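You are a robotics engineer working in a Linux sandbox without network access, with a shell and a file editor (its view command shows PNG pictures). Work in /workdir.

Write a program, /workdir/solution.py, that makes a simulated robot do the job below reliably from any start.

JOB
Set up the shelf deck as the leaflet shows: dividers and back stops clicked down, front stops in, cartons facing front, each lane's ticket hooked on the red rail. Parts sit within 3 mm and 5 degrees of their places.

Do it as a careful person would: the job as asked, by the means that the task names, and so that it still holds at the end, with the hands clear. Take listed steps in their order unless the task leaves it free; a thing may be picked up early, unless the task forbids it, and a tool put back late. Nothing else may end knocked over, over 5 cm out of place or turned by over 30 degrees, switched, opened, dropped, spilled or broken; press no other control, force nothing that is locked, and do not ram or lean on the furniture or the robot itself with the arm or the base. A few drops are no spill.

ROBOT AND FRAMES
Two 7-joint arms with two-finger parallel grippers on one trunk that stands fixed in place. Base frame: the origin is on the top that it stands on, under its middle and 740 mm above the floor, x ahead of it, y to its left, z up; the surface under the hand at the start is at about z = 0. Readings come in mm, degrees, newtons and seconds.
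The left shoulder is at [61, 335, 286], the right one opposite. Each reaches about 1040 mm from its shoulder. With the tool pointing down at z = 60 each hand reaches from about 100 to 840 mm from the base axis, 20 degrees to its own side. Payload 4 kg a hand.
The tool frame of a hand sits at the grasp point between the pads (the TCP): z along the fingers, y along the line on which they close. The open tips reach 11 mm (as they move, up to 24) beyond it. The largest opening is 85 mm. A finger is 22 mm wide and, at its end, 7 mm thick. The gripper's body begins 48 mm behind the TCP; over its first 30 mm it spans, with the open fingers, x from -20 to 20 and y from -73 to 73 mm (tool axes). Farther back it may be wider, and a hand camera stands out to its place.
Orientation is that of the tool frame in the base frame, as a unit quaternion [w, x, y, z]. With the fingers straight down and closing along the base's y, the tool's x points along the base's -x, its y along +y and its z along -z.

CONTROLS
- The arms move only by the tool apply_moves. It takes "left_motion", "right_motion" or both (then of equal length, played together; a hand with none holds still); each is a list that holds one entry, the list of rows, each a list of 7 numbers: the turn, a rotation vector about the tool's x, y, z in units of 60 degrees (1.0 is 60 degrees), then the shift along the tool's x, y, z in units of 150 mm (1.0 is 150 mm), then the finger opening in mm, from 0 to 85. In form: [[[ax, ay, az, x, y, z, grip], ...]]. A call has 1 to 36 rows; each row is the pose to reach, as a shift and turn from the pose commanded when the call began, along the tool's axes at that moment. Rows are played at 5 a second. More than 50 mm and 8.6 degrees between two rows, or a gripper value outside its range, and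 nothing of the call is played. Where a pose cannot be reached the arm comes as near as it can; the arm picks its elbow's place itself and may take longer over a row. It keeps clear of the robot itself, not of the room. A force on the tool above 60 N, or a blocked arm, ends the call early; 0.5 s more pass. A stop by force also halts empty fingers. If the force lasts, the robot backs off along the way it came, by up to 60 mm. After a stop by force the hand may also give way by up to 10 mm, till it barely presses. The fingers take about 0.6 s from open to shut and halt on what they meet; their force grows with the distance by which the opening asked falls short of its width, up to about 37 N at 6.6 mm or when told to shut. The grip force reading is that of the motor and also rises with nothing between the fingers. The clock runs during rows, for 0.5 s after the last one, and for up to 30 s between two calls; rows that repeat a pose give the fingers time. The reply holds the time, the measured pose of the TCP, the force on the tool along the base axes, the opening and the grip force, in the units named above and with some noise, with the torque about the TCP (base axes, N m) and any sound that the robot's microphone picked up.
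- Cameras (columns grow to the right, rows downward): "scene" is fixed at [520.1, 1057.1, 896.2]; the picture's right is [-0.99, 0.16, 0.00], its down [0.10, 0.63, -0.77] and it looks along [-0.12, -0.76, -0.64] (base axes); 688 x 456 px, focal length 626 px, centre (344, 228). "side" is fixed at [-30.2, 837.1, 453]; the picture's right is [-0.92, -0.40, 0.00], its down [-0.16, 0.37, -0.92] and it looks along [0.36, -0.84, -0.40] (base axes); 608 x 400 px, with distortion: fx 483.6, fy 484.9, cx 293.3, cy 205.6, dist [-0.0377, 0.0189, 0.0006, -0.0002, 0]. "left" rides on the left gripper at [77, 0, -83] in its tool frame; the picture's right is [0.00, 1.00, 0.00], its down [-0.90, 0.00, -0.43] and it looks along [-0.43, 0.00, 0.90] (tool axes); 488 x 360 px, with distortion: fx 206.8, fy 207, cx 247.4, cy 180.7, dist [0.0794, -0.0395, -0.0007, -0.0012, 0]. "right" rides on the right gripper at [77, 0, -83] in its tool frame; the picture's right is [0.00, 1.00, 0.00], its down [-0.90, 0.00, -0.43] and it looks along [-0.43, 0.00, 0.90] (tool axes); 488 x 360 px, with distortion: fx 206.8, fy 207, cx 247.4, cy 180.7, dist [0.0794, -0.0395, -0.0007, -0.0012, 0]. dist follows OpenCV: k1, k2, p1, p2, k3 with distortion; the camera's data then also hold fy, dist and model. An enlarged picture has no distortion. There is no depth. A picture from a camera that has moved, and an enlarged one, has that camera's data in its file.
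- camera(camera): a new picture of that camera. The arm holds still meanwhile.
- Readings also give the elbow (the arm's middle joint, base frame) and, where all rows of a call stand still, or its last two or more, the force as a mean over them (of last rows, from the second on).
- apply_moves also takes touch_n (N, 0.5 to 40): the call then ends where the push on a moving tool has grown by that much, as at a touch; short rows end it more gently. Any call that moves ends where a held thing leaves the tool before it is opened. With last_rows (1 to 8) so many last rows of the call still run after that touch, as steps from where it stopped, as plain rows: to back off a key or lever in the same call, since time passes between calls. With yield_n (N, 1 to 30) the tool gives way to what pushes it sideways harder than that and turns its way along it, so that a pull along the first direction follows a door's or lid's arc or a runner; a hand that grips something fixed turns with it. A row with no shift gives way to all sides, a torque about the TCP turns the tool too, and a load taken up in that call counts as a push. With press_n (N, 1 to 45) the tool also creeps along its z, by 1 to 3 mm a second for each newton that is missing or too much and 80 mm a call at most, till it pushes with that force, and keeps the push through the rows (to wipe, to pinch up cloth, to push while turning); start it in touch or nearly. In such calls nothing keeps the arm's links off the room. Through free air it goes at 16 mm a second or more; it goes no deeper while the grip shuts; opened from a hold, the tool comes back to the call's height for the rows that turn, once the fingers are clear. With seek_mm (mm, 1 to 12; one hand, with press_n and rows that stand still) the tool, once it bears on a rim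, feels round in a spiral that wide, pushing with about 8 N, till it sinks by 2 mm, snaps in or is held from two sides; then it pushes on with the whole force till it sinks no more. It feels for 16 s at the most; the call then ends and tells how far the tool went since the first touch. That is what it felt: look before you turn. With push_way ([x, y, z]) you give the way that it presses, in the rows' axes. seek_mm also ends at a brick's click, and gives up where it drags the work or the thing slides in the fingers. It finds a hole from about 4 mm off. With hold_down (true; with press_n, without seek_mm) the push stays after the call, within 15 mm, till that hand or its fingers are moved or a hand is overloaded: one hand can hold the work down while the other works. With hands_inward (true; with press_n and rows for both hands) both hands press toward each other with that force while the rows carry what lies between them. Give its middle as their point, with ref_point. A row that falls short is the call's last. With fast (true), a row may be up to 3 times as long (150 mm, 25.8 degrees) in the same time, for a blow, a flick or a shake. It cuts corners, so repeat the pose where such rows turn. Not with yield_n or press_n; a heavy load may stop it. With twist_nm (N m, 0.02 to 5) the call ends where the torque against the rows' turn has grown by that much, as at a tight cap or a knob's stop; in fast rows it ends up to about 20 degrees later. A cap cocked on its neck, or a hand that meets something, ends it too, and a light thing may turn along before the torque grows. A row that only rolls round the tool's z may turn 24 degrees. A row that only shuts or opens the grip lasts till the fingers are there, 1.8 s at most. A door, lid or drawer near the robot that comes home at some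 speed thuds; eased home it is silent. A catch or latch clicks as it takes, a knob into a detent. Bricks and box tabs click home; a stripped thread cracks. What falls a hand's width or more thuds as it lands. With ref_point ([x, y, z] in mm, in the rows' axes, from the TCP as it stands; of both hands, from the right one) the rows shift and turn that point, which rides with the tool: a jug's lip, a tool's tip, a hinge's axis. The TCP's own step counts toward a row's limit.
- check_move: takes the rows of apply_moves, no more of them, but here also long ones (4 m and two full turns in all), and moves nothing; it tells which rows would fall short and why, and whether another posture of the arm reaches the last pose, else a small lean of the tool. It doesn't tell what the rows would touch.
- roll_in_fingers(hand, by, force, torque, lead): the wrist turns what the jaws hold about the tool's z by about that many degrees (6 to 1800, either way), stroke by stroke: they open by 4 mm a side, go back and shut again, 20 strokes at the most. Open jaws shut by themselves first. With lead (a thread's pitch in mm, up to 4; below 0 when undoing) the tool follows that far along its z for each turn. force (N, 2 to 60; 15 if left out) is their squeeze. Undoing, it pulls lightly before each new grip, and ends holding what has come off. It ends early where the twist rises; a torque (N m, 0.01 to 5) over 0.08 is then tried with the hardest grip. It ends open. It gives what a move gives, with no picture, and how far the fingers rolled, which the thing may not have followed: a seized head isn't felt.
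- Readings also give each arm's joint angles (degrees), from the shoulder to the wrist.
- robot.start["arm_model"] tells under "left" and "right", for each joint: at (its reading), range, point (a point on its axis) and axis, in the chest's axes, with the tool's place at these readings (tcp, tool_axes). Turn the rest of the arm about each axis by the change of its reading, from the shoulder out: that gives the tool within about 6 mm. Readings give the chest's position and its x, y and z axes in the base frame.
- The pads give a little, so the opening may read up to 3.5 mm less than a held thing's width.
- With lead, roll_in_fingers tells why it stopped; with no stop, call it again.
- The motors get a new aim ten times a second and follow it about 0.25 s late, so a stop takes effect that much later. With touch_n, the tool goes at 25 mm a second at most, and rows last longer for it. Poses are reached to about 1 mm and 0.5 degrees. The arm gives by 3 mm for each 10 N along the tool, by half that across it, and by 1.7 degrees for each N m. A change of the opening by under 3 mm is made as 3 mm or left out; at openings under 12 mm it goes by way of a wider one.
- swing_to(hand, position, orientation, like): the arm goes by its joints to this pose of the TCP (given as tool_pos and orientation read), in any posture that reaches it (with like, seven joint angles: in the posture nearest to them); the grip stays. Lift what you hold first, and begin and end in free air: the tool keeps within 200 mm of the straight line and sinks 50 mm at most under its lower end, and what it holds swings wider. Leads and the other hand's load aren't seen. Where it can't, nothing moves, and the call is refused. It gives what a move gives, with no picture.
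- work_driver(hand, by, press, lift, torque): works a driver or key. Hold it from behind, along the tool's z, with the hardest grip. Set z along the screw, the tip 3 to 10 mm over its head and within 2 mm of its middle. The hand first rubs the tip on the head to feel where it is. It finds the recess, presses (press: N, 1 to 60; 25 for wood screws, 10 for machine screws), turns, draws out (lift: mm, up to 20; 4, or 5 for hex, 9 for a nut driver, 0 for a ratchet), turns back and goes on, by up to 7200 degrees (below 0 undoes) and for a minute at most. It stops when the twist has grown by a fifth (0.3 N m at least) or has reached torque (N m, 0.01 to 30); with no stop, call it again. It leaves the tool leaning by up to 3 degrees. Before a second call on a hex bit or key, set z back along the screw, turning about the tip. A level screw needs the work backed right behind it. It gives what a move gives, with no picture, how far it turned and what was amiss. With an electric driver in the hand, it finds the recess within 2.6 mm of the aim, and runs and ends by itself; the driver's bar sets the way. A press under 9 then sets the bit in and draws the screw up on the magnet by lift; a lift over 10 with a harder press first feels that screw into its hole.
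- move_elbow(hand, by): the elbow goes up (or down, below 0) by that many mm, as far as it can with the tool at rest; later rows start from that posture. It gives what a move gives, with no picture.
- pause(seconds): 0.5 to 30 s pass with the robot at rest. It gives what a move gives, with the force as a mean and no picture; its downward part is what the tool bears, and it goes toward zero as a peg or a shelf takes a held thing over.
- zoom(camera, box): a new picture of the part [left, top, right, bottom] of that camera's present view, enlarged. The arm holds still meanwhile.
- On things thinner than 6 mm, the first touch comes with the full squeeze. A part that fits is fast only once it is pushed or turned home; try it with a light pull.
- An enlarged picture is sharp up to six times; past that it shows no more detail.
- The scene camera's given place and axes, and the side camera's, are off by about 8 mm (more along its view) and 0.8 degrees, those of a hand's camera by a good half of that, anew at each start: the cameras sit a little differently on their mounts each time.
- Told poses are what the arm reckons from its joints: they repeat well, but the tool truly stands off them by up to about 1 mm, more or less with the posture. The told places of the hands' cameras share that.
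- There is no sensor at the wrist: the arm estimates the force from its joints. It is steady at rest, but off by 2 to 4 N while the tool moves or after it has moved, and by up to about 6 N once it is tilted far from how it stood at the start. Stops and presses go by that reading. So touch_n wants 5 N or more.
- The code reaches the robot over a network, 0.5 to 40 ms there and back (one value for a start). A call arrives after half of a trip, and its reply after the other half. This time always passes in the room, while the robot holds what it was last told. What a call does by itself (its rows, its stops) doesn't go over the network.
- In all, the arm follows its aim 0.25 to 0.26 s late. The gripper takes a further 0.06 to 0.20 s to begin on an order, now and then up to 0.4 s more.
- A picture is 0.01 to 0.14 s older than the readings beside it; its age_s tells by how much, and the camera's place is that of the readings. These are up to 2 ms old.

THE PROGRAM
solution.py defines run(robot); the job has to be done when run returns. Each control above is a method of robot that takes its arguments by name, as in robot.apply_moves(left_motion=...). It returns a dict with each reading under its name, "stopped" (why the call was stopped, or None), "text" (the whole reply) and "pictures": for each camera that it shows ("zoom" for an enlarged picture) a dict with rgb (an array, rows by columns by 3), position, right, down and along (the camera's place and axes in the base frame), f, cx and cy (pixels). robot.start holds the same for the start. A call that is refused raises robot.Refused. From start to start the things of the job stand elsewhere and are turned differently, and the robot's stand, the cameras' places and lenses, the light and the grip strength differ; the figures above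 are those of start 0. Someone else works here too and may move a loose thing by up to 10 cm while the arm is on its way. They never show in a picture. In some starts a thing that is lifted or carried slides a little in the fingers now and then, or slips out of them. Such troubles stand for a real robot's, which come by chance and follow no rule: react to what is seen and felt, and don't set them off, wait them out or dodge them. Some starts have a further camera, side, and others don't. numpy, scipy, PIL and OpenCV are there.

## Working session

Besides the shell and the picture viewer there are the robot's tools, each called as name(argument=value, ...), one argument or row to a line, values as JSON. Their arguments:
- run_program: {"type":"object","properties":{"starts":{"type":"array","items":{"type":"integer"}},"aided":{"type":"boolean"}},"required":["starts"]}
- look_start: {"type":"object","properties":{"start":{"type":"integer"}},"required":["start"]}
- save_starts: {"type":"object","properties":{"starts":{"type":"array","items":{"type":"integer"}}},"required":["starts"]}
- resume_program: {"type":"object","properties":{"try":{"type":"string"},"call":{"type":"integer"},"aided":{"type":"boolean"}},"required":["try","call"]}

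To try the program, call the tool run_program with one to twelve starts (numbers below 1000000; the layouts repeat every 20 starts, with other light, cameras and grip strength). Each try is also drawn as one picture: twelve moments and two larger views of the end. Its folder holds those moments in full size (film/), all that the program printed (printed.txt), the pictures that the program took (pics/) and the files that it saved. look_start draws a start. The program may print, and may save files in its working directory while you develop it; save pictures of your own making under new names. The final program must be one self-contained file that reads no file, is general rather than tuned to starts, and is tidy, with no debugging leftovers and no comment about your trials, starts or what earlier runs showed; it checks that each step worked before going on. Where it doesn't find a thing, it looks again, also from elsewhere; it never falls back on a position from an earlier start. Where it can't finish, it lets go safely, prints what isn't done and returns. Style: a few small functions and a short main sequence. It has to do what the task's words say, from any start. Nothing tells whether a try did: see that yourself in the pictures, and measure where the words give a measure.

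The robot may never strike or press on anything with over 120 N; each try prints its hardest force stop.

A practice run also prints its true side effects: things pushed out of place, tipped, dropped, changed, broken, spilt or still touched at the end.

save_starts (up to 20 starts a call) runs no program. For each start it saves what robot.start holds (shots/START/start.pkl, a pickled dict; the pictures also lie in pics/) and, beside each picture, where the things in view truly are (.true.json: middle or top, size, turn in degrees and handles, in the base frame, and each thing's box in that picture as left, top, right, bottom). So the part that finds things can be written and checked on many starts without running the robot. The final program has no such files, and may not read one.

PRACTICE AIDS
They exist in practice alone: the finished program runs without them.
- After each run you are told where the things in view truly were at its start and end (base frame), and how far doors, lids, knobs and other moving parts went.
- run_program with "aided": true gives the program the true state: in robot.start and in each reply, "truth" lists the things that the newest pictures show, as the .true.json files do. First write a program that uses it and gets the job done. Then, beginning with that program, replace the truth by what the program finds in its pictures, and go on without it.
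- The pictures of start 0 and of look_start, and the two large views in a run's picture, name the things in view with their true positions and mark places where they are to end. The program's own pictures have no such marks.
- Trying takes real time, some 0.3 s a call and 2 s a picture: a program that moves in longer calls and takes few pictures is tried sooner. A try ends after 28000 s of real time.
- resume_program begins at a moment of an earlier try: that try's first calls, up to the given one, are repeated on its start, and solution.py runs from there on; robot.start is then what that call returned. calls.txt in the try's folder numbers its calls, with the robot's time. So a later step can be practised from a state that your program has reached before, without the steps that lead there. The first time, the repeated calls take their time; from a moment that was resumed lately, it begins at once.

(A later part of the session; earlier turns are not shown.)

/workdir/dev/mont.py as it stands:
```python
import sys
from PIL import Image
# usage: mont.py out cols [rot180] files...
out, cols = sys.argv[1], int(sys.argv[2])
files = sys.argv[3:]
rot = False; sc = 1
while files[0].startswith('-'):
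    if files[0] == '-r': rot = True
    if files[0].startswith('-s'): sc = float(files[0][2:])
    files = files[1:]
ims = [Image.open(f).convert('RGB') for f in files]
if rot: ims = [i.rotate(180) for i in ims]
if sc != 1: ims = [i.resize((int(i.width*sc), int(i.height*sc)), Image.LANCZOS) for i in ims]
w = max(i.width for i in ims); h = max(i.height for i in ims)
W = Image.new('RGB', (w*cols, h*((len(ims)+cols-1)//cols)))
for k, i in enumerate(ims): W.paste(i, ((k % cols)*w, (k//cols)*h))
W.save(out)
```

```bash
cd /workdir; cat dev/src/45_scene* dev/src/50_survey*
```

```text
# ---------------------------------------------------------------- getting about

class Scene:
    """The two arms and what is known of the things round them."""

    def __init__(self, robot):
        self.robot, self.things, self.lost, self.deck = robot, [], [], None
        self.left, self.right = self.arms = Arm(robot, "left"), Arm(robot, "right")
        self.left.other, self.right.other = self.right, self.left
        self.posts = [(COLUMN, pose(*arm.shoulder[:2])) for arm in self.arms] + [(TRUNK, np.eye(4))]

    def add(self, kind, T, colour=None):
        self.things.append(Thing(kind, colour, T))
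        return self.things[-1]

    def lose(self, thing):
        self.lost.append(thing)
        if thing is not self.deck:
            self.things.remove(thing)

    def occupant(self, kind, place):
        return next((t for t in self.things if t.kind is kind and t.seat is not None and offset(t.seat, place)[0] < 1), None)

    def nearest_first(self, point):
        return sorted(self.arms, key=lambda arm: -arm.side * point[1])

    def move_deck(self, T):
        shift = T @ inverse(self.deck.pose)
        for thing in self.things:
            if thing is self.deck or thing.seat is not None:
                thing.pose = shift @ thing.pose

    def bodies(self, *but):
        return [(thing.shape, thing.pose) for thing in self.things if thing not in but]

    def overhead(self, bodies, T, margin=20.0):
        """A tool pose raised so far that the bodies which go with it pass over all the parts."""
        held = [arm.load for arm in self.arms]
        tops = [t.corners[:, 2].max() for t in self.things if t.kind is not LEAFLETS and t not in held]
        lowest = min(apply(U, shape.corners)[:, 2].min() for shape, U in bodies)
        return raised(T, max(0.0, max(tops + [100.0]) + margin - lowest))

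    def room(self, arm, T, limit):
        """How far, up to a limit, a hand and its load stay from the leaflet, the robot's posts and the other hand."""
        tall = [(t.shape, t.pose) for t in self.things if t.kind is LEAFLETS] + self.posts + arm.other.bodies()
        return min(gap_between(shape, U, tall, limit) for shape, U in arm.bodies(T))


def hands_clear(poses, other_tool, margin):
    """Whether an open hand that goes through some poses keeps its distance from the other hand."""
    return all(gap_between(hand_shape(85), T, [(hand_shape(85), other_tool)], margin) >= margin for T in poses)


def routes(scene, arm, target):
    """Ways up, across and down to a pose: the plain one first, then higher ones and ones that bow outward."""
    level = max(scene.overhead(arm.bodies(pose(z=-T[2, 3]) @ T), np.eye(4))[2, 3]
                for T in [arm.tool] + arm.line(arm.tool, target, 100))
    limit = min(scene.room(arm, arm.tool, 30), scene.room(arm, target, 30)) - 5
    for extra, bow in ((0, 0), (60, 0), (30, 100), (130, 0), (30, -100)):
        A, B = (raised(T, max(0, level + extra - T[2, 3])) for T in (arm.tool, target))
        across = arm.line(A, B)
        if bow:
            via = pose(x=bow) @ across[len(across) // 2]
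            across = arm.line(A, via) + arm.line(via, B)
        up = arm.line(arm.tool, A, 30) + [A] if A[2, 3] > arm.tool[2, 3] + 1 else []
        down = [B] + arm.line(B, target, 30) if B[2, 3] > target[2, 3] + 1 else []
        if limit > 0 and all(scene.room(arm, T, limit) >= limit for T in up + across + down):
            yield up + across + down


def go(scene, arm, target):
    """Take the first route that the arm can follow, and tell whether there was one."""
    if not hands_clear([target], arm.other.tool, 30):
        return False
    for route in itertools.islice(routes(scene, arm, target), 3):
        if arm.can_follow(route):
            arm.play(route)
            note("  go", arm.name, target[:3, 3], len(route), offset(arm.tool, target), arm.wrist(arm.tool), arm.joints, arm.elbow[2])  #DEV
            return True
    return False


def park(scene, arm):
    if offset(arm.tool, arm.rest)[0] > 10:
        go(scene, arm, arm.rest)
    arm.swing_to_rest()
    note("  parked", arm.name, arm.joints)  #DEV


def travel(scene, arm, target):
    """Go to a pose. Where that fails, get the other arm out of the way, and then this one into its plain posture."""
    for hindrance in (arm.other, arm):
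        if go(scene, arm, target):
            return
        park(scene, hindrance)
    if not go(scene, arm, target):
        arm.mishaps.append(target)
        raise Failed(f"the {arm.name} arm finds no way")


def make_room(scene, arm, poses):
    """See to it that an arm can go through some poses, and park the other if that is in the way."""
    if not (hands_clear(poses, arm.other.tool, 30) and arm.can_follow(poses)):
        park(scene, arm.other)
        if not arm.can_follow(poses):
            arm.mishaps.append(poses[-1])
            raise Failed(f"the {arm.name} arm does not get there")
# ---------------------------------------------------------------- finding the things

# Places of the tool (x, y, z, turn) for looking round, in the deck's frame, and whether the deck is in full view.
LOOKOUTS = {"left": [(-20, 50, 300, 0, True), (60, -30, 220, 90, True), (20, 130, 280, 180, True), (-20, 0, 220, 270, True),
                     (10, 330, 280, 250, False), (30, 290, 280, 100, False)],
            "right": [(70, -340, 300, 110, False), (60, -30, 220, 90, True), (20, -130, 280, 180, True), (-70, -240, 300, -160, False),
                      (150, -220, 300, -90, False), (-20, 0, 220, -90, True), (0, -130, 280, -10, True), (100, -300, 300, -40, False)]}
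UPRIGHT = [np.eye(4)]
LANE_COLOURS = ("pink", "green", "blue")


def surroundings(point, radius):
    return point[0] - radius, point[0] + radius, point[1] - radius, point[1] + radius


def spot_deck(views, point, radius):
    guesses = edge_guesses(DECK, views[:3], surroundings(point, radius), UPRIGHT, range(-32, 33, 4), 8)
    for merit, T in candidates(DECK, *guesses, views, 2, sigma=(10, 10, 10, 1, 1, 5), reach=8):
        note("deck", merit, T)  #DEV
        if merit > 0.3:
            return pose(*T[:2, 3], yaw=heading(T))
    raise Failed("the deck is not in sight")


def find_deck(scene, arm):
    for x, y in ((330, 120), (400, -80), (450, 300), (520, 100)):
        with contextlib.suppress(Failed):
            travel(scene, arm, pose(x, y, 300) @ DOWN)
            return scene.add(DECKS, spot_deck([arm.look()], (x, y), 180))
    raise Failed("the deck is not in sight")


def calibrate(arm, views, deck):
    """Work out how a hand's camera sits on its mount from views all round the deck. Returns the deck's pose."""
    def errors(x, edges):
        return [e.errors(deck @ twist(x[6:]), e.view.told @ twist(x[:6])) for e in edges]

    x = np.zeros(12)
    for radius, step in ((20, 4), (8, 2), (0, 2)):
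        edges, T = [], deck @ twist(x[6:])
        for view in views:
            near = np.arange(-radius, radius + 1, step)
            poses = spread_over(T[0, 3] + near, T[1, 3] + near, [heading(T)])
            best = poses[edge_scores(DECK, poses, view, step).argmax()]
            edges.append(Edges(DECK, fit(DECK, best, [view], (10, 10, 10, 1, 1, 1), 1.5 * step)[0], view, 0.7))
        for spread in (10, 2, 0.3):
            x = solve(lambda v: np.concatenate(errors(v, edges)), x, (6, 6, 6, 0.6, 0.6, 0.6, 20, 20, 0.3, 0.05, 0.05, 3), spread)
        arm.mount = twist(x[:6])
    misses = [np.median(np.abs(e)) if len(e) else np.inf for e in errors(x, edges)]
    note("mount", arm.name, x[:6], deck @ twist(x[6:]), misses)  #DEV
    if sum(miss < 0.4 for miss in misses) < 3:
        raise Failed(f"the views of the {arm.name} camera do not agree")
    return deck @ twist(x[6:])


def look_round(scene, arm):
    """Whole views of the work from many sides, taken with a camera that is calibrated on the way."""
    views, close = [], []
    for x, y, z, turn, sees_deck in LOOKOUTS[arm.name]:
        if go(scene, arm, scene.deck.pose @ pose(x, y, z, turn) @ DOWN):
            views.append(arm.look())
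            if sees_deck:
                close.append(arm.look(scene.deck.corners, 25))
    scene.deck.pose = calibrate(arm, close, scene.deck.pose)
    return views


def look_about(scene, point, radius, turn=0):
    """Whole views of a place from several sides, by the arms that get there."""
    views = []
    for arm in scene.nearest_first(point):
        spots = [arm.viewpoint([*point[:2], 30], azimuth + turn, 25, 240 + radius) for azimuth in range(0, 360, 60)]
        for T in sorted((T for T in spots if arm.strain(T) < 8), key=lambda T: arm.wrist(T)[1]):
            if len(views) < 10 and not arm.load:
                with contextlib.suppress(Failed):
                    travel(scene, arm, T)
                    views += [arm.look(), arm.look([[*point[:2], 20]], radius + 30)]
    return views


def spot(kind, colour, count, views, area, rests, known):
    """The poses of up to so many things of a kind, other than the known ones."""
    found = []
    if kind is LEAFLETS:
        guesses = edge_guesses(LEAFLET, best_views(LEAFLET, pose(np.mean(area[:2]), np.mean(area[2:])), views, 3), area, rests, range(-25, 26, 3), 10)
        options = candidates(LEAFLET, *guesses, views, 3, known, (10, 10, 0, 0, 0, 3), 10)
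    elif kind is FRONT_STOPS:
        guesses = edge_guesses(kind.shape, views[-4:], area, rests, range(0, 360, 10), 4)
        options = candidates(kind.shape, *guesses, views, 8, known)
    else:
        options = candidates(kind.shape, *colour_guesses(kind.shape, colour, views, area, rests, known), views, 2 * count + 3, known)
    for merit, T in options:
        inside = apply(T, kind.shape.probes[0])
        apart = all((shape.distance(apply(inverse(U), inside)) < 3 * (shape is kind.shape)).mean() < 0.25 for shape, U in known)
        note("   option", kind.name, colour, merit, T, apart) if apart else None  #DEV
        if apart and merit > 0.3 and len(found) < count:
            found.append(T)
            known.append((kind.shape, T))
    return found


def find(scene, kind, colour, count, views, area, rests):
    """Add so many things of a kind to the scene. Where the views don't show them, look again from elsewhere."""
    found = []
    for attempt in range(3):
        found += [scene.add(kind, T, colour) for T in spot(kind, colour, count - len(found), views, area, rests, scene.bodies())]
        if len(found) == count:
            return found
        x0, x1, y0, y1 = area
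        for y in np.linspace(y0, y1, 2 * round((y1 - y0) / 400) + 1)[1::2] if attempt < 2 else ():
            views += look_about(scene, ((x0 + x1) / 2, y), 80 - 50 * attempt, 30 * attempt)
    raise Failed(f"a {kind.name} is not in sight")


def face_front(scene, thing, views):
    """Flip a thing's frame to agree with its print in these and earlier views. Returns how sure that is."""
    poses = [thing.pose @ flip for flip in thing.kind.flips]
    if thing.proof is None:
        thing.proof = np.array([0.05 * T[0, 0] + 0.3 * T[2, 2] for T in poses])
    thing.proof += [print_match(thing.kind.prints, T, views, scene.bodies(thing)) for T in poses]
    best = thing.proof.argmax()
    thing.pose, thing.proof = poses[best], thing.proof[np.arange(len(poses)) ^ best]
    note("   print", thing.kind.name, thing.colour, thing.pose, best, thing.proof)  #DEV
    return thing.proof[0] - thing.proof[1:].max()


def make_sure_of_front(scene, thing, views):
    """Tell a thing's front from its back, with closer looks where the views leave that in doubt."""
    sure = face_front(scene, thing, views)
    for arm, turn in itertools.product(scene.nearest_first(thing.middle), (0, 180, 35, -35, 145, -145)):
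        T = arm.viewpoint(thing.middle, heading(thing.pose) + turn, 42, 330)
        if sure < 0.4 and not arm.load and arm.strain(T) < 5 and go(scene, arm, T):
            sure = face_front(scene, thing, [arm.look(thing.corners, 15)])


def lane_order(view, leaflet, others):
    """The colours of the lanes from left to right in the leaflet's pictures of the cartons, or None if unclear."""
    y, z = (a.ravel() for a in np.meshgrid(np.arange(-50, 50), np.arange(105, 163)))
    orders = set()
    for panel in (0, -135):
        points = apply(leaflet @ LEAFLET_FACE, np.c_[0 * y, y + panel, z])
        seen = view.shows(points, others)
        if seen.mean() > 0.8:
            tints = view.lookup(view.tints, points[seen])[:, 1:]
            tints -= np.median(tints, axis=0)
            masks = {c: (np.abs(tints - COLOURS[c][0][1:]) < 1.8 * np.array(COLOURS[c][1][1:])).all(1) for c in LANE_COLOURS}
            note("   panel", panel, [(c, m.sum(), np.median(y[seen][m])) for c, m in masks.items()])  #DEV
            if min(mask.sum() for mask in masks.values()) > 40:
                orders.add(tuple(sorted(masks, key=lambda c: -np.median(y[seen][masks[c]]))))
    return orders.pop() if len(orders) == 1 else None


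def read_leaflet(scene, leaflet):
    panels = apply(leaflet.pose @ LEAFLET_FACE, box(0, 0, -190, 55, 100, 170))
    for arm, turn in itertools.product(scene.arms, (10, -10, 25)):
        with contextlib.suppress(Failed):
            travel(scene, arm, arm.viewpoint(panels.mean(0), heading(leaflet.pose) + turn, 45, 380))
            order = lane_order(arm.look(panels, 40), leaflet.pose, scene.bodies(leaflet))
            if order:
                return order
    raise Failed("the leaflet cannot be read")


def take_stock(scene, views):
    """Find the leaflet, the racks and all the parts."""
    x, y = scene.deck.pose[:2, 3]
    table = x - 300, x + 340, y - 480, y + 480
    find(scene, LEAFLETS, None, 1, views, (x + 120, x + 330, y - 250, y + 250), UPRIGHT)
    for colour in LANE_COLOURS:
        find(scene, CARTONS, colour, 2, views, table, UPRIGHT)
    find(scene, DIVIDERS, "grey", 4, views, table, UPRIGHT)
    find(scene, BACK_STOPS, "black", 3, views, table, UPRIGHT + [pose(z=20, pitch=-90)])
    rack, = find(scene, SLOT_RACKS, "wood", 1, views, table, UPRIGHT)
    for along in (-78, 0, 78):
        scene.add(FRONT_STOPS, rack.pose @ pose(0, along, 5))
    rack, = find(scene, HOOK_RACKS, "wood", 1, views, table, UPRIGHT)
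    tickets = [find(scene, TICKETS, c, 1, views, surroundings(rack.middle, 130), [pose(z=20)])[0] for c in LANE_COLOURS]
    rack.pose = pose(*np.mean([t.middle for t in tickets], axis=0)[:2], yaw=heading(tickets[0].pose))


def follow_rack(scene, rack, riders, views):
    """If a rack is no longer where it was, find it, and with it the parts that ride on it."""
    if fit(rack.shape, rack.pose, best_views(rack.shape, rack.pose, views, 3), ON_TOP, 3, scene.bodies(rack, *riders))[1] < 0.4:
        others = [t for t in scene.things if t is not rack and t not in riders]
        for T in spot(rack.kind, rack.colour, 1, views, surroundings(rack.middle, 130), UPRIGHT, [(t.shape, t.pose) for t in others]):
            shift = min((T, T @ HALF_TURN), key=lambda U: offset(U, rack.pose)[1]) @ inverse(rack.pose)
            for thing in riders + [rack]:
                thing.pose = shift @ thing.pose


def find_again(scene, thing):
    """Find a thing that was moved or has fallen."""
    views = look_about(scene, thing.middle, 80)
    stash(scene, thing, views)  #DEV
    if thing is scene.deck:
        return scene.move_deck(spot_deck(views, thing.middle, 130))
    rests = resting_poses(thing.shape)
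    if DECK.nearest(apply(inverse(scene.deck.pose), thing.corners * [1, 1, 0]), 60) < 60:
        rests += [raised(rest, DECK_TOP) for rest in rests]
    for rack in [t for t in scene.things if t.kind is RACKS.get(thing.kind) and t.shape.nearest(apply(inverse(t.pose), thing.corners), 10) < 10]:
        follow_rack(scene, rack, [t for t in scene.things + [thing] if t.kind is thing.kind and t.seat is None], views)
        rests.append(pose(z=thing.pose[2, 3]))
    found, = find(scene, thing.kind, thing.colour, 1, views[1::2] if thing.kind is FRONT_STOPS else views[::2], surroundings(thing.middle, 160), rests)
    note("FOUND AGAIN", found.kind.name, found.pose)  #DEV
    shot("found " + found.kind.name, views[:3], [(found.shape, found.pose)])  #DEV
    if found.kind.prints:
        make_sure_of_front(scene, found, views)


def survey(scene):
    """Find everything, and return the colours of the lanes from left to right."""
    for arm in sorted(scene.arms, key=lambda arm: -abs(arm.tool[1, 3])):
        arm.swing_to_rest()
    scene.deck = find_deck(scene, scene.left)
    views = look_round(scene, scene.left)
    park(scene, scene.left)
    views += look_round(scene, scene.right)
    park(scene, scene.right)
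    take_stock(scene, views)
    for thing in scene.things:
        if thing.kind.prints:
            make_sure_of_front(scene, thing, views)
    return read_leaflet(scene, scene.things[1])
```

```bash
cd /workdir; cat dev/src/60_plan* dev/src/70_handle* dev/src/90_main* dev/notes.py dev/drops.py
```

```text
# ---------------------------------------------------------------- choosing a grasp

PICK_SLACK, PUT_SLACK = 10, 5
Plan = collections.namedtuple("Plan", "part arm grasp final_grasp goal")


def backed(tool):
    """Where the last, straight stretch to a grasp begins."""
    return tool @ pose(z=-25)


def cheapest(options, surcharge):
    """Of (cost, option) pairs, the pair that is cheapest with a surcharge which is dear to work out."""
    best = np.inf, None
    for cost, option in sorted(options, key=lambda pair: pair[0]):
        if cost < best[0] and cost + (extra := surcharge(option)) < best[0]:
            best = cost + extra, option
    return best


def crowding(scene, part, grasp, T, slack):
    """How tight it is for the opened hand round a part at a pose and on its way there; endless where it would touch."""
    tool, hand = T @ grasp.pose, hand_shape(grasp.opening(slack))
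    floor = min(apply(tool, shape.corners)[:, 2].min() for shape in (hand, hand_shape(round(grasp.width))))
    if floor < -0.6 or any(gap_between(hand, U, [(part.shape, T)], 1) < 1 for U in (tool, raised(backed(tool), 30))):
        return np.inf
    gap = 12.0
    for U in (tool, backed(tool), raised(tool, 40)):
        gap = gap_between(hand, U, scene.bodies(part) + scene.posts, gap)
    return 8 * (1 - gap / 12) ** 2 + 5 * max(0, 3 - gap) + 2 * (floor < 3) if gap > 0.3 else np.inf


def within_reach(arm, grasps, T):
    """The grasps by which an arm can take a part at a pose, or bring it there, each with its cost."""
    costs = {}
    for grasp in grasps:
        tool = T @ grasp.pose
        lean = np.degrees(np.arccos(np.clip(-tool[2, 2], -1, 1)))
        if lean < 62:
            costs[grasp] = grasp.cost / 2 + (lean / 25) ** 2 + (arm.strain(tool) + arm.strain(raised(tool, 110))) / 2
            for mishap in arm.mishaps:
                if np.linalg.norm((mishap - tool)[:2, 3]) < 40:
                    costs[grasp] += 12 if offset(mishap, tool)[1] < 25 else 4
    return {grasp: cost for grasp, cost in costs.items() if cost < np.inf}


def meeting(scene, giver, grasp, next_grasp):
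    """The cost and the part's pose for passing it from one hand to the other."""
    hands = [(hand_shape(g.opening(2 * PICK_SLACK)), g.pose) for g in (grasp, next_grasp)]
    gap = gap_between(*hands[0], hands[1:], 20)
    if gap < 8:
        return np.inf, None
    a, b = grasp.pose[:3, 2], next_grasp.pose[:3, 2]
    level = np.eye(4)
    level[:3, :3] = Rotation.align_vectors([[0, giver.side, 0], [0, 0, -1]], [b - a, a + b + 0.01], [np.inf, 1])[0].as_matrix()
    level[:3, 3] = -level[:3, :3] @ (grasp.pose[:3, 3] + next_grasp.pose[:3, 3]) / 2
    options = []
    for yaw, pitch, roll in itertools.product((-30, 0, 30), (-50, -25, 0, 25), (-15, 0, 15)):
        T = pose(scene.deck.pose[0, 3] + 40, 0, 270, yaw, pitch, roll) @ level
        strain = giver.strain(T @ grasp.pose) + giver.other.strain(T @ next_grasp.pose)
        options.append((strain + (yaw ** 2 + pitch ** 2 + roll ** 2) / 40 ** 2 + (20 - gap) / 3, T))
    return min(options, key=lambda option: option[0])


def plan(scene, parts, places):
    """Choose a part, an arm, a grasp and one of the (cost, pose) places on the deck; and a change of hands if needed."""
    grasps, goals = parts[0].kind.grasps, [(cost, scene.deck.pose @ place) for cost, place in places]
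    holder = next((arm for arm in scene.arms if arm.load), None)
    if holder:
        picks = {(holder.load, holder): {holder.grasp: 0.0}}
    else:
        picks = {(part, arm): within_reach(arm, grasps, part.pose) for part in parts for arm in scene.arms}
    puts = {(k, arm): within_reach(arm, [arm.grasp] if arm.load else grasps, goal)
            for k, (_, goal) in enumerate(goals) for arm in scene.arms}
    at_pick = functools.cache(lambda part, grasp: 0 if holder else crowding(scene, part, grasp, part.pose, PICK_SLACK))
    at_put = functools.cache(lambda part, grasp, k: crowding(scene, part, grasp, goals[k][1], PUT_SLACK))

    def surcharge(p):
        cost = at_pick(p.part, p.grasp)
        if cost < np.inf:
            cost += at_put(p.part, p.final_grasp, p.goal)
        if cost < np.inf and p.final_grasp is not p.grasp:
            cost += meeting(scene, p.arm, p.grasp, p.final_grasp)[0]
        return cost

    total, best = cheapest([(cost + puts[k, arm][grasp] + goals[k][0], Plan(part, arm, grasp, grasp, k))
                            for (part, arm), costs in picks.items() for grasp, cost in costs.items()
                            for k in range(len(goals)) if grasp in puts[k, arm]], surcharge)
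    if total > 22:
        passes = [(18 + cost + later + goals[k][0], Plan(part, arm, grasp, final, k))
                  for (part, arm), costs in picks.items() for grasp, cost in costs.items()
                  for k in range(len(goals)) for final, later in puts[k, arm.other].items()
                  if grasp.pose[:3, 2] @ final.pose[:3, 2] < 0.2 and 18 + cost + later < min(total, 50)]
        total, best = min((total, best), cheapest(passes, surcharge), key=lambda pair: pair[0])
    if not best:
        raise Blocked(f"there is no way to bring the {parts[0].kind.name} to its place")
    note("plan", best.part.kind.name, best.part.colour, best.part.pose, best.arm.name, "total", total, "w", best.grasp.width, "pick", best.part.pose @ best.grasp.pose @ DOWN, "put", goals[best.goal][1] @ best.final_grasp.pose @ DOWN, "HANDOVER" * (best.grasp is not best.final_grasp), "crowd", at_pick(best.part, best.grasp), at_put(best.part, best.final_grasp, best.goal))  #DEV
    return best._replace(goal=places[best.goal][1])


def free_places(scene, part):
    """Places on the bare top, with their costs and in the deck's frame, where a part can be put aside."""
    others = scene.bodies(part) + scene.posts
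    radius = np.linalg.norm(part.shape.half[:2])

    def cost(T):
        point = apply(scene.deck.pose @ T, [[0, 0, 10]])
        room = min(shape.nearest(apply(inverse(U), point), radius + 90) for shape, U in others) - radius
        return (90 - room) / 6 + np.linalg.norm(point - part.middle) / 200 + 50 * (room < 10)

    spots = sorted(spread_over(np.arange(-120, 121, 30), np.arange(-360, 361, 30), [0]), key=cost)
    spots = [spots[0], next(T for T in spots if offset(T, spots[0])[0] > 100)]
    rests = [(0 if rest[2, 2] > 0.99 else 6 + apply(rest, part.shape.middle)[2] / 3, rest) for rest in resting_poses(part.shape)]
    return [(cost(T) + extra, T @ pose(yaw=yaw) @ pose(*-apply(rest, part.shape.middle)[:2]) @ rest)
            for T in spots for extra, rest in sorted(rests, key=lambda pair: pair[0])[:3] for yaw in (0, 90, 180, 270)]
# ---------------------------------------------------------------- handling the parts

def refit(shape, T, guesses, views, *arguments):
    """Fit a shape from where it was, and from the likeliest of the poses to which it may have slid."""
    likeliest = guesses[sum(edge_scores(shape, guesses, view, 2) for view in views).argmax()]
    stayed, slid = (fit(shape, U, views, *arguments) for U in (T, likeliest))
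    return slid if slid[1] > stayed[1] + 0.06 else stayed


def take_bearings(scene):
    """Look at the deck, to follow it where it has slid and to take out the arms' own small errors."""
    deck, others = scene.deck, scene.bodies(scene.deck)
    views = [arm.look(deck.corners, 25) for arm in scene.arms if arm.faces(deck.middle)]
    if not views:
        return
    slides = deck.pose @ spread_over(np.arange(-16, 17, 2), np.arange(-16, 17, 2), range(-5, 6))
    T, quality = refit(DECK, deck.pose, slides, views, (3, 3, 0, 0, 0, 1), 3, others)
    distance, angle = offset(T, deck.pose)
    note("   bearings", len(views), quality, untwist(inverse(deck.pose) @ T)[[0, 1, 5]])  #DEV
    shot("deck", views, [(DECK, T)]) if quality < 0.6 or distance > 1 else None  #DEV
    if quality < 0.35:
        raise Missing(deck)
    if distance > 0.9 or angle > 0.25:
        note("MOVED deck", quality, untwist(inverse(deck.pose) @ T)[[0, 1, 5]])  #DEV
        scene.move_deck(T)
    for view in views:
        T, quality = fit(DECK, deck.pose, [view], (0.5, 0.5, 0.3, 0, 0, 0), 1.5, scene.bodies(deck))
        if quality > 0.6:
            view.arm.correct(deck.pose @ inverse(T))
        note("   anchor", view.arm.name, quality, Edges(DECK, T, view, 1, others).count, T[:3, 3] - deck.pose[:3, 3], view.arm.shift[:3, 3])  #DEV


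def watch(scene, arm, part, keep_clear):
    """Bring a free hand's camera to where it sees much of a part, clear of the poses that the other hand will take."""
    points, hindrances = apply(part.pose, part.shape.points), scene.bodies(part) + arm.other.bodies()

    def sight(T):
        camera = T @ arm.eye
        seen = ~np.any([s.hides(apply(inverse(U), points), apply(inverse(U), camera[:3, 3])) for s, U in hindrances], axis=0)
        q = apply(inverse(camera), points[seen])
        uv = q[:, :2] / np.maximum(q[:, 2:], 1)
        uv = uv[(np.abs(uv) < 0.5).all(1)]
        if len(uv) < 3 or not hands_clear(keep_clear, T, 40):
            return 0
        return cv2.contourArea(cv2.convexHull(uv.astype(np.float32))) * len(uv) / len(points)

    spots = [arm.viewpoint(part.middle, -arm.side * azimuth, 62, distance)
             for azimuth in (80, 100, 120, 140) for distance in (340, 390)]
    options = [(sight(T) / (1 + 0.2 * arm.strain(T)), T) for T in spots if arm.strain(T) < 4]
    present = sight(arm.tool)
    for merit, T in sorted(options, key=lambda option: -option[0])[:4]:
        if present >= 0.55 * merit or gap_between(hand_shape(85), T, scene.bodies(), 25) >= 25 and go(scene, arm, T):
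            break


def close_views(scene, part):
    return [arm.look(part.corners, 20) for arm in scene.arms if arm.faces(part.middle)]


def measure_hold(scene, arm):
    """Find how a part really sits between the fingers."""
    part, views = arm.load, close_views(scene, arm.load)
    pivot = arm.tool @ pose(z=tip_reach(arm.grasp.width) - 10)
    slides = np.array([pivot @ pose(x, 0, z, pitch=turn) for x in range(-12, 13, 2) for z in range(-6, 19, 2)
                       for turn in range(-30, 31, 3)]) @ inverse(pivot) @ part.pose
    T, quality = refit(part.shape, part.pose, slides, views, (3, 0.5, 3, 0.4, 5, 0.3), 2.5, scene.bodies(part), pivot)
    note("  hold", len(views), quality, untwist(inverse(pivot) @ T @ inverse(part.pose) @ pivot))  #DEV
    shot("hold " + part.kind.name, views, [(part.shape, T)])  #DEV
    if quality > 0.3:
        part.pose = T
    if part.kind.prints:
        face_front(scene, part, views)
    arm.grasp = Grasp(inverse(part.pose) @ arm.tool, arm.grasp.width)


def grip(arm, part, grasp):
    """Close on a part, gently if it is soft. The pads bring it into line with themselves."""
    arm.fingers(grasp.width - 2.5 if part.kind.soft else 0)
    if not arm.holds():
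        arm.play([arm.tool] * 2)
    note("  grip", arm.gap, arm.squeeze, arm.force)  #DEV
    if not arm.holds() or abs(arm.gap - grasp.width) > 3.5:
        arm.fingers(min(85, max(arm.gap, grasp.width) + PICK_SLACK))
        arm.mishaps.append(arm.tool)
        raise Missing(part)
    error = untwist(inverse(part.pose @ grasp.pose) @ arm.tool) * [1, 0, 1, 0, 1, 0]
    arm.load, arm.grasp = part, Grasp(grasp.pose @ twist(error), grasp.width)


def release(arm, slack):
    opening, arm.load = arm.grasp.opening(slack), None
    arm.fingers(opening)


def pick(scene, arm, part, grasp):
    """Look at a part once more from above, and take it."""
    arm.grip = 85
    tool = backed(part.pose @ grasp.pose)
    travel(scene, arm, scene.overhead([(hand_shape(grasp.opening(PICK_SLACK)), tool)], tool))
    make_room(scene, arm, [raised(arm.tool, 30)] + arm.line(arm.tool, tool) + [part.pose @ grasp.pose])
    view = arm.look(part.corners, 25)
    T, quality = fit(part.shape, part.pose, [view], (3, 3, 0.3, 0.2, 0.2, 3), 3.5, scene.bodies(part), pose(*part.middle))
    note("  seen", quality, T[:3, 3] - part.pose[:3, 3], offset(T, part.pose)[1])  #DEV
    shot("pick " + part.kind.name, [view], [(part.shape, T)])  #DEV
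    if quality < 0.35:
        raise Missing(part)
    part.pose = T
    arm.grip, tool = grasp.opening(PICK_SLACK), T @ grasp.pose
    arm.play([raised(backed(tool), (arm.tool - backed(tool))[2, 3])] * 3 + arm.line(arm.tool, backed(tool), 25))
    arm.move(tool, 7)
    note("  at", untwist(inverse(tool) @ arm.tool), arm.force)  #DEV
    grip(arm, part, grasp)
    arm.play(arm.line(arm.tool, raised(arm.tool, 24), 8))


def hand_over(scene, giver, grasp):
    """Pass the part in one hand to the other, which takes it by another grasp."""
    taker, part = giver.other, giver.load
    travel(scene, giver, meeting(scene, giver, giver.grasp, grasp)[1] @ giver.grasp.pose)
    taker.grip = 85
    if not go(scene, taker, part.pose @ grasp.pose @ pose(z=-70)):
        raise Failed(f"the hands cannot meet to pass the {part.kind.name}")
    measure_hold(scene, giver)
    taker.grip, tool = grasp.opening(2 * PICK_SLACK), part.pose @ grasp.pose
    taker.play(taker.line(taker.tool, tool @ pose(z=-70)) * 2 + taker.line(tool @ pose(z=-70), tool, 15))
    note("  taker at", untwist(inverse(tool) @ taker.tool))  #DEV
    grip(taker, part, grasp)
    release(giver, 2 * PICK_SLACK)
    giver.move(giver.tool @ pose(z=-70), 20)
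    giver.grip = 85
    park(scene, giver)


def height_over(arm, goal):
    return arm.load.pose[2, 3] - goal[2, 3]


def push_home(arm, goal):
    """Feel for the hole if the held part has landed on its rim, and click the part down."""
    kind = arm.load.kind
    note("  touch", height_over(arm, goal), (arm.load.pose[:3, 3] - goal[:3, 3])[:2], arm.force)  #DEV
    clicked = False
    if height_over(arm, goal) > 3.5 and not kind.soft:
        clicked = arm.press(12, seek_mm=3)
        note("  SOUGHT", height_over(arm, goal), (arm.load.pose[:3, 3] - goal[:3, 3])[:2], arm.force)  #DEV
        arm.press(2)
    if height_over(arm, goal) > 3.5:
        raise Failed(f"the {kind.name} does not go in")
    if kind.clicks:
        for force in (22, 34, 45):
            clicked = clicked or arm.press(force)
        note("  pressed", clicked, height_over(arm, goal), arm.force)  #DEV
        arm.press(2)
        if not clicked:
            raise Failed(f"the {kind.name} does not click")


def put(scene, arm, place):
    """Line the held part up over its place on the deck, seat it and let go."""
    part, kind = arm.load, arm.load.kind

    def way():
        return [scene.deck.pose @ pose(x, 0, z) @ place @ arm.grasp.pose for x, z in (kind.hover, kind.gate, (0, -1.5))]

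    travel(scene, arm, way()[0])
    watch(scene, arm.other, part, way() + [raised(arm.tool, 80)])
    take_bearings(scene)
    measure_hold(scene, arm)
    hover, gate, home = way()
    if offset(arm.tool, hover)[1] > 40 or crowding(scene, part, arm.grasp, scene.deck.pose @ place, PUT_SLACK) == np.inf:
        raise Failed(f"the {kind.name} sits awkwardly in the hand")
    make_room(scene, arm, [raised(hover, 80), hover, gate, home])
    arm.play(arm.line(arm.tool, hover) + arm.line(hover, gate, 5) + arm.line(gate, home, 4), touch_n=7)
    push_home(arm, scene.deck.pose @ place)
    release(arm, PUT_SLACK)


def set_down(scene, arm, place):
    """Stand the held part on the bare top."""
    part, goal = arm.load, scene.deck.pose @ place
    travel(scene, arm, raised(goal, 40) @ arm.grasp.pose)
    watch(scene, arm.other, part, [raised(arm.tool, by) for by in (-40, 0, 80)])
    measure_hold(scene, arm)
    arm.move(raised(goal, 15) @ arm.grasp.pose, 15)
    arm.move(raised(goal, -1.5) @ arm.grasp.pose, 4, touch_n=6)
    release(arm, PICK_SLACK)
    withdraw(scene, arm)


def withdraw(scene, arm):
    arm.move(scene.overhead(arm.bodies(), arm.tool), 25)
    arm.fingers(85)


def sits(scene, part):
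    """Look whether a part sits where it should on the deck."""
    take_bearings(scene)
    seat, middle = scene.deck.pose @ part.seat, pose(*part.shape.middle)
    part.pose = seat
    views = close_views(scene, part)
    part.pose, quality = fit(part.shape, seat, views, (2, 2, 2, 2, 2, 2), 3, scene.bodies(part), seat @ middle)
    distance, angle = offset(seat @ middle, part.pose @ middle)
    note("  sits", quality, untwist(inverse(seat) @ part.pose), distance, angle)  #DEV
    shot("sits " + part.kind.name, views, [(part.shape, part.pose)])  #DEV
    if quality < 0.3:
        raise Missing(part)
    return distance < 2.5 and angle < 4.2
# ---------------------------------------------------------------- the job

ATTEMPTS = 7


def steps(lanes):
    """The leaflet's steps in their order: a kind of part, its colour if that matters, and its place on the deck."""
    outer_first = [(lanes[k], LANES[k]) for k in (0, 2, 1)]
    return ([(DIVIDERS, None, pose(0, y, DECK_TOP)) for y in DIVIDER_LINES]
            + [(BACK_STOPS, None, pose(32, y, DECK_TOP)) for y in LANES]
            + [(FRONT_STOPS, None, pose(-62.1, y, DECK_TOP - 12)) for y in LANES]
            + [(CARTONS, colour, pose(x, y, DECK_TOP)) for x in (-6.7, -42.2) for colour, y in outer_first]
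            + [(TICKETS, colour, pose(-84.5, y, DECK_TOP - 10)) for colour, y in outer_first])


def take(scene, parts, places):
    """Get one of some parts into a hand that can bring it to one of some places. Returns that arm and place."""
    part, arm, grasp, final_grasp, goal = plan(scene, parts, places)
    if not arm.load:
        pick(scene, arm, part, grasp)
    if final_grasp is grasp:
        return arm, goal
    hand_over(scene, arm, final_grasp)
    return arm.other, goal


def make_way(scene, parts):
    """Put aside what is in a hand, else a loose part that stands close to some parts, else one of these."""
    bodies = [(part.shape, part.pose) for part in parts]
    gaps = {t: gap_between(t.shape, t.pose, bodies, 60) for t in scene.things
            if t.kind.grasps and t.kind not in RACKS and t.seat is None and t not in parts}
    held = [arm.load for arm in scene.arms if arm.load]
    for part in held or sorted((t for t in gaps if gaps[t] < 60), key=gaps.get) + parts:
        with contextlib.suppress(Blocked):
            note("ASIDE", part.kind.name, part.pose)  #DEV
            return set_down(scene, *take(scene, [part], free_places(scene, part)))


def bring(scene, kind, colour, place):
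    """One try at bringing a part to its place, from the hand that holds it or from where it stands."""
    parts = [t for t in scene.things if t.kind is kind and t.seat is None and colour in (None, t.colour)]
    places = [(0, place)] + kind.two_sided * [(0, place @ HALF_TURN)] + kind.soft * [(6, raised(place, 14))]
    try:
        arm, goal = take(scene, parts, places)
    except Blocked:
        make_way(scene, parts)
        raise
    part = arm.load
    put(scene, arm, goal)
    part.seat = raised(goal, place[2, 3] - goal[2, 3])
    withdraw(scene, arm)
    if not sits(scene, part):
        part.seat = None
        raise Failed(f"the {kind.name} does not sit right")


def install(scene, kind, colour, place):
    """Bring a part to its place, starting over from wherever it is when something goes wrong."""
    for attempts_left in reversed(range(ATTEMPTS)):
        try:
            while scene.lost:
                find_again(scene, scene.lost[0])
                scene.lost.pop(0)
            if not scene.occupant(kind, place):
                bring(scene, kind, colour, place)
            return
        except Failed as trouble:
            note("TROUBLE", trouble)  #DEV
            if isinstance(trouble, Missing):
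                scene.lose(trouble.thing)
            if not attempts_left:
                raise


def run(robot):
    robot = Counted(robot)  #DEV
    scene = Scene(robot)
    try:
        scene.lanes = survey(scene)
        for kind, colour, place in steps(scene.lanes):
            keep(scene)  #DEV
            install(scene, kind, colour, place)
    except Failed as trouble:
        note("FAILED", trouble)  #DEV
        print("Not done:", trouble)
        return
    for arm in scene.arms:
        park(scene, arm)
import time as _time, pickle as _pickle, warnings as _warnings
_warnings.filterwarnings('ignore', 'Gimbal')
_T0 = _time.time()
_STATE = {"clock": 0.0, "calls": 0}


def xyz(T):
    return np.r_[T[:3, 3], Rotation.from_matrix(T[:3, :3]).as_euler("xyz", degrees=True)[::-1]]


def note(*items):
    def show(v):
        if isinstance(v, np.ndarray) and v.shape == (4, 4):
            v = xyz(v)
        if isinstance(v, (np.ndarray, tuple, list)):
            return "[" + " ".join(show(a) for a in v) + "]"
        return "%.2f" % v if isinstance(v, (float, np.floating)) and abs(v) < 3 else "%.1f" % v if isinstance(v, (float, np.floating)) else str(v)
    with open("log.txt", "a") as f:
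        f.write("%4d c%-3d %5.1f " % (_time.time() - _T0, _STATE["calls"], _STATE["clock"]) + " ".join(show(v) for v in items).replace("\n", " | ") + "\n")


def shot(name, views, items):
    ims = []
    for view in views:
        im = np.ascontiguousarray((255 * (view.rgb / 255.) ** 0.8).astype(np.uint8))
        for shape, T in items:
            ok = shape.seen_from(apply(inverse(T), view.camera[:3, 3]))
            for u, v in np.rint(view.project(apply(T, shape.points[ok]))).astype(int):
                if 0 <= u < im.shape[1] and 0 <= v < im.shape[0]:
                    im[v, u] = (255, 255, 0) if shape is not DECK else (255, 0, 255)
        ims.append(cv2.resize(im, (488, 360)))
    cv2.imwrite("s%03d_%s.jpg" % (_STATE["calls"], name.replace(" ", "")), np.hstack(ims)[..., ::-1], [cv2.IMWRITE_JPEG_QUALITY, 92])


class Counted:
    """Counts the calls to the robot."""

    def __init__(self, robot):
        self.robot, self.start, self.Refused = robot, robot.start, robot.Refused

    def __getattr__(self, name):
        def call(**arguments):
            _STATE["calls"] += 1
            reply = getattr(self.robot, name)(**arguments)
            _STATE["clock"] = reply.get("clock", _STATE["clock"])
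            if reply.get("heard"):
                note("   heard", reply["heard"])
            if reply.get("stopped") and "as much as was asked" not in reply["stopped"]:
                note("   STOPPED", reply["stopped"][:300])
            if name == "check_move" and "fall short" in reply["text"]:
                note("   check:", reply["text"][:260])
            return reply
        return call


def keep(scene):
    """Saves what a resumed run needs."""
    state = dict(mounts=[a.mount for a in scene.arms], lens=[a.lens for a in scene.arms], eyes=[a.eye for a in scene.arms], shoulders=[a.shoulder for a in scene.arms],
                 shifts=[a.shift for a in scene.arms], things=[(t.kind.name, t.colour, t.pose, t.seat) for t in scene.things], lanes=getattr(scene, "lanes", None))
    _pickle.dump(state, open("state%03d.pkl" % _STATE["calls"], "wb"))


def stash(scene, thing, views):
    """Saves a search for offline work."""
    data = dict(thing=(thing.kind.name, thing.colour, thing.pose), things=[(t.kind.name, t.colour, t.pose, t.seat) for t in scene.things],
                views=[dict(f=v.f, centre=v.centre, png=cv2.imencode(".png", v.rgb)[1], valid=cv2.imencode(".png", v.valid)[1], camera=v.camera,
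                            tools=[T for _, T in v.hands], gaps=[v.arm.gap, v.arm.other.gap]) for v in views])
    _pickle.dump(data, open("search%03d.pkl" % _STATE["calls"], "wb"))
# practice only: lets parts fall on purpose, to try out the recovery
_RNG = None
_DROP = {"armed": False, "p": 0.45}
_pick, _install, _play = pick, install, Arm.play


def pick(scene, arm, part, grasp):
    global _RNG
    _pick(scene, arm, part, grasp)
    _RNG = _RNG or np.random.default_rng(int(abs(scene.deck.pose[0, 3]) * 1e4))
    _DROP["armed"] = _DROP.pop("first", False) and _RNG.random() < _DROP["p"]


def _dropping(self, poses, **options):
    if self.load and _DROP["armed"] and len(poses) > 4:
        _DROP["armed"] = False
        k = int(_RNG.integers(2, 7) if _RNG.random() < 0.6 else _RNG.integers(2, max(3, 0.8 * len(poses))))
        rows = poses[:k + 2][:35]
        motion = self.motion(rows)
        for row in motion[self.name + "_motion"][0][k - 1:]:
            row[6] = float(max(13, self.grasp.width + 6))
        fallen, self.load = self.load, None
        self.grip = max(13, self.grasp.width + 6)
        self.load = fallen
        self.read(self.robot.apply_moves(**motion))
        self.load = None
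        note("DROPPED", fallen.kind.name, fallen.pose)
        raise Missing(fallen)
    return _play(self, poses, **options)


Arm.play = _dropping
ATTEMPTS = 4


def install(scene, kind, colour, place):
    _DROP["first"] = True
    try:
        _install(scene, kind, colour, place)
    except (Failed, IndexError) as trouble:
        note("FAILED", trouble)
        scene.lost.clear()
        for arm in scene.arms:
            if arm.load:
                scene.things.remove(arm.load)
                arm.load = None
                park(scene, arm)
                arm.fingers(85)
```

```bash
cd /workdir; ls runs/017_start13/ | grep -E "^s1(1[5-9]|2)" ; grep -nE "c1(1[6-9]|2[0-4])[0-9] " runs/017_start13/log.txt | cut -c1-230 | grep -vE "anchor|  go |option" | head -50; python3 dev/mont.py view/a.png 1 runs/017_start13/s1210_holdticket.jpg runs/017_start13/s1225_holdticket.jpg
```

```text
s1164_pickticket.jpg
s1193_foundticket.jpg
s1200_pickticket.jpg
s1210_holdticket.jpg
s1223_deck.jpg
s1225_holdticket.jpg
s122_holddivider.jpg
s1235_holdticket.jpg
s1245_holdticket.jpg
702:1799 c1160 1354.3   parked right [-33.5 19.0 34.7 78.3 -10.7 85.8 22.4]
704:1802 c1164 1359.7   seen 0.53 [-0.06 -0.11 -0.01] 0.41
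705:1805 c1166 1363.4   at [-0.25 -0.22 0.08 -0.15 -0.09 -0.06] [-0.50 -1.90 1.50]
706:1807 c1167 1365.0   grip 48.0 38.4 [-0.50 -2.00 1.60]
707:1810 c1170 1368.2    heard thud
708:1810 c1170 1368.2 DROPPED ticket [230.1 -101.7 155.4 -3.6 -0.19 -0.26]
709:1810 c1170 1368.2 TROUBLE a ticket is not where it was
711:1815 c1173 1374.2   parked left [-34.2 18.6 33.4 78.5 -10.0 85.6 22.0]
718:1833 c1193 1388.1 FOUND AGAIN ticket [114.1 -139.7 4.3 0.00 90.0 -151.6]
719:1833 c1193 1388.1    print ticket blue [114.1 -139.7 4.3 0.00 -90.0 -28.4] 1 [0.00 -2.71]
720:1834 c1193 1388.1 plan ticket blue [114.1 -139.7 4.3 0.00 -90.0 -28.4] left total 28.3 w 48 pick [105.3 -134.9 24.4 151.6 -0.00 -0.00] put [257.6 7.0 72.8 -179.9 10.0 -0.01] HANDOVER crowd 0.00 3.4
721:1837 c1194 1388.1    check: right hand would fall short: row 13, 14, 15, 16 (row 13: joint 6, 7 at its end (1 is at the shoulder); short by 19.0 mm and 155.0 degrees; another posture of the arm reaches the last pose)
722:1843 c1196 1401.1   parked right [-35.0 19.0 32.4 77.9 -9.9 86.1 21.6]
724:1847 c1200 1406.8   seen 0.52 [-1.65 0.10 -0.00] 0.67
725:1850 c1202 1411.0   at [0.00 0.72 0.38 -0.00 0.00 -0.03] [-2.20 -0.60 0.90]
726:1852 c1203 1412.5   grip 48.0 38.7 [-2.50 -1.20 1.00]
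729:1870 c1210 1426.6   hold 2 0.60 [1.14 0.17 -0.07 -0.06 -0.50 -0.02]
730:1870 c1210 1426.6    print ticket blue [394.6 9.3 240.7 90.2 -24.5 -0.58] 0 [0.00 -2.95]
731:1872 c1211 1429.3   taker at [-0.05 -0.08 -0.51 -0.30 0.03 -0.10]
732:1875 c1212 1431.5   grip 48.0 39.0 [0.90 0.10 -1.40]
734:1888 c1217 1442.5   parked left [-34.6 18.9 33.2 78.2 -10.4 85.9 22.1]
737:1899 c1223 1451.3    bearings 2 0.67 [-0.95 -1.17 0.01]
738:1899 c1223 1451.3 MOVED deck 0.67 [-0.95 -1.17 0.01]
741:1901 c1225 1451.3   hold 2 0.61 [-0.63 -0.38 1.84 0.08 -0.30 -0.03]
742:1901 c1225 1451.3    print ticket blue [258.5 7.1 61.7 0.38 0.23 -0.07] 0 [0.00 -2.94]
743:1904 c1227 1454.3   touch 25.0 [-1.94 1.02] [0.20 0.50 -1.20]
744:1914 c1228 1460.2    STOPPED stopped in row 3 (right hand): it sank and bears again, or is held from two sides; the commanded pose is now the measured one
745:1914 c1228 1460.2   SOUGHT 13.0 [1.89 1.90] [1.00 0.50 -1.40]
746:1916 c1229 1461.3 TROUBLE the ticket does not go in
747:1916 c1229 1461.3 plan ticket blue [270.4 8.2 37.0 0.15 -1.04 -0.05] right total 3.7 w 48 pick [257.5 7.8 88.4 -179.9 11.4 0.13] put [256.6 5.5 75.6 -179.9 10.3 0.06]  crowd 0 3.5
749:1921 c1233 1464.4    bearings 2 0.87 [-0.06 -0.21 0.04]
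752:1923 c1235 1464.4   hold 2 0.73 [-0.45 -0.30 2.44 0.04 -1.25 0.06]
753:1923 c1235 1464.4    print ticket blue [260.0 6.0 59.1 0.08 1.59 -0.12] 0 [0.00 -2.93]
754:1926 c1237 1467.7   touch 21.7 [-0.39 0.05] [-1.10 -0.20 -0.60]
755:1963 c1238 1485.5   SOUGHT 10.0 [1.51 3.9] [-3.4 0.90 8.9]
756:1965 c1239 1486.6 TROUBLE the ticket does not go in
757:1965 c1239 1486.6 plan ticket blue [270.0 8.8 33.9 0.83 0.32 0.39] right total 3.8 w 48 pick [258.1 7.7 88.0 -179.2 11.3 -0.27] put [256.3 5.2 78.0 -179.9 11.6 0.11]  crowd 0 3.5
759:1970 c1243 1489.7    bearings 2 0.85 [0.11 0.04 0.05]
762:1973 c1245 1489.7   hold 2 0.68 [0.55 -0.26 -0.76 0.01 -0.49 0.07]
763:1973 c1245 1489.7    print ticket blue [261.8 4.9 64.3 -0.00 0.13 -0.32] 0 [0.00 -2.92]
764:1976 c1247 1493.1   touch 22.3 [0.39 -0.26] [-1.00 2.00 -0.90]
765:2007 c1248 1510.8   SOUGHT 10.3 [1.85 -5.3] [-1.50 1.30 7.2]
766:2009 c1249 1512.0 TROUBLE the ticket does not go in
767:2009 c1249 1512.0 FAILED the ticket does not go in
```

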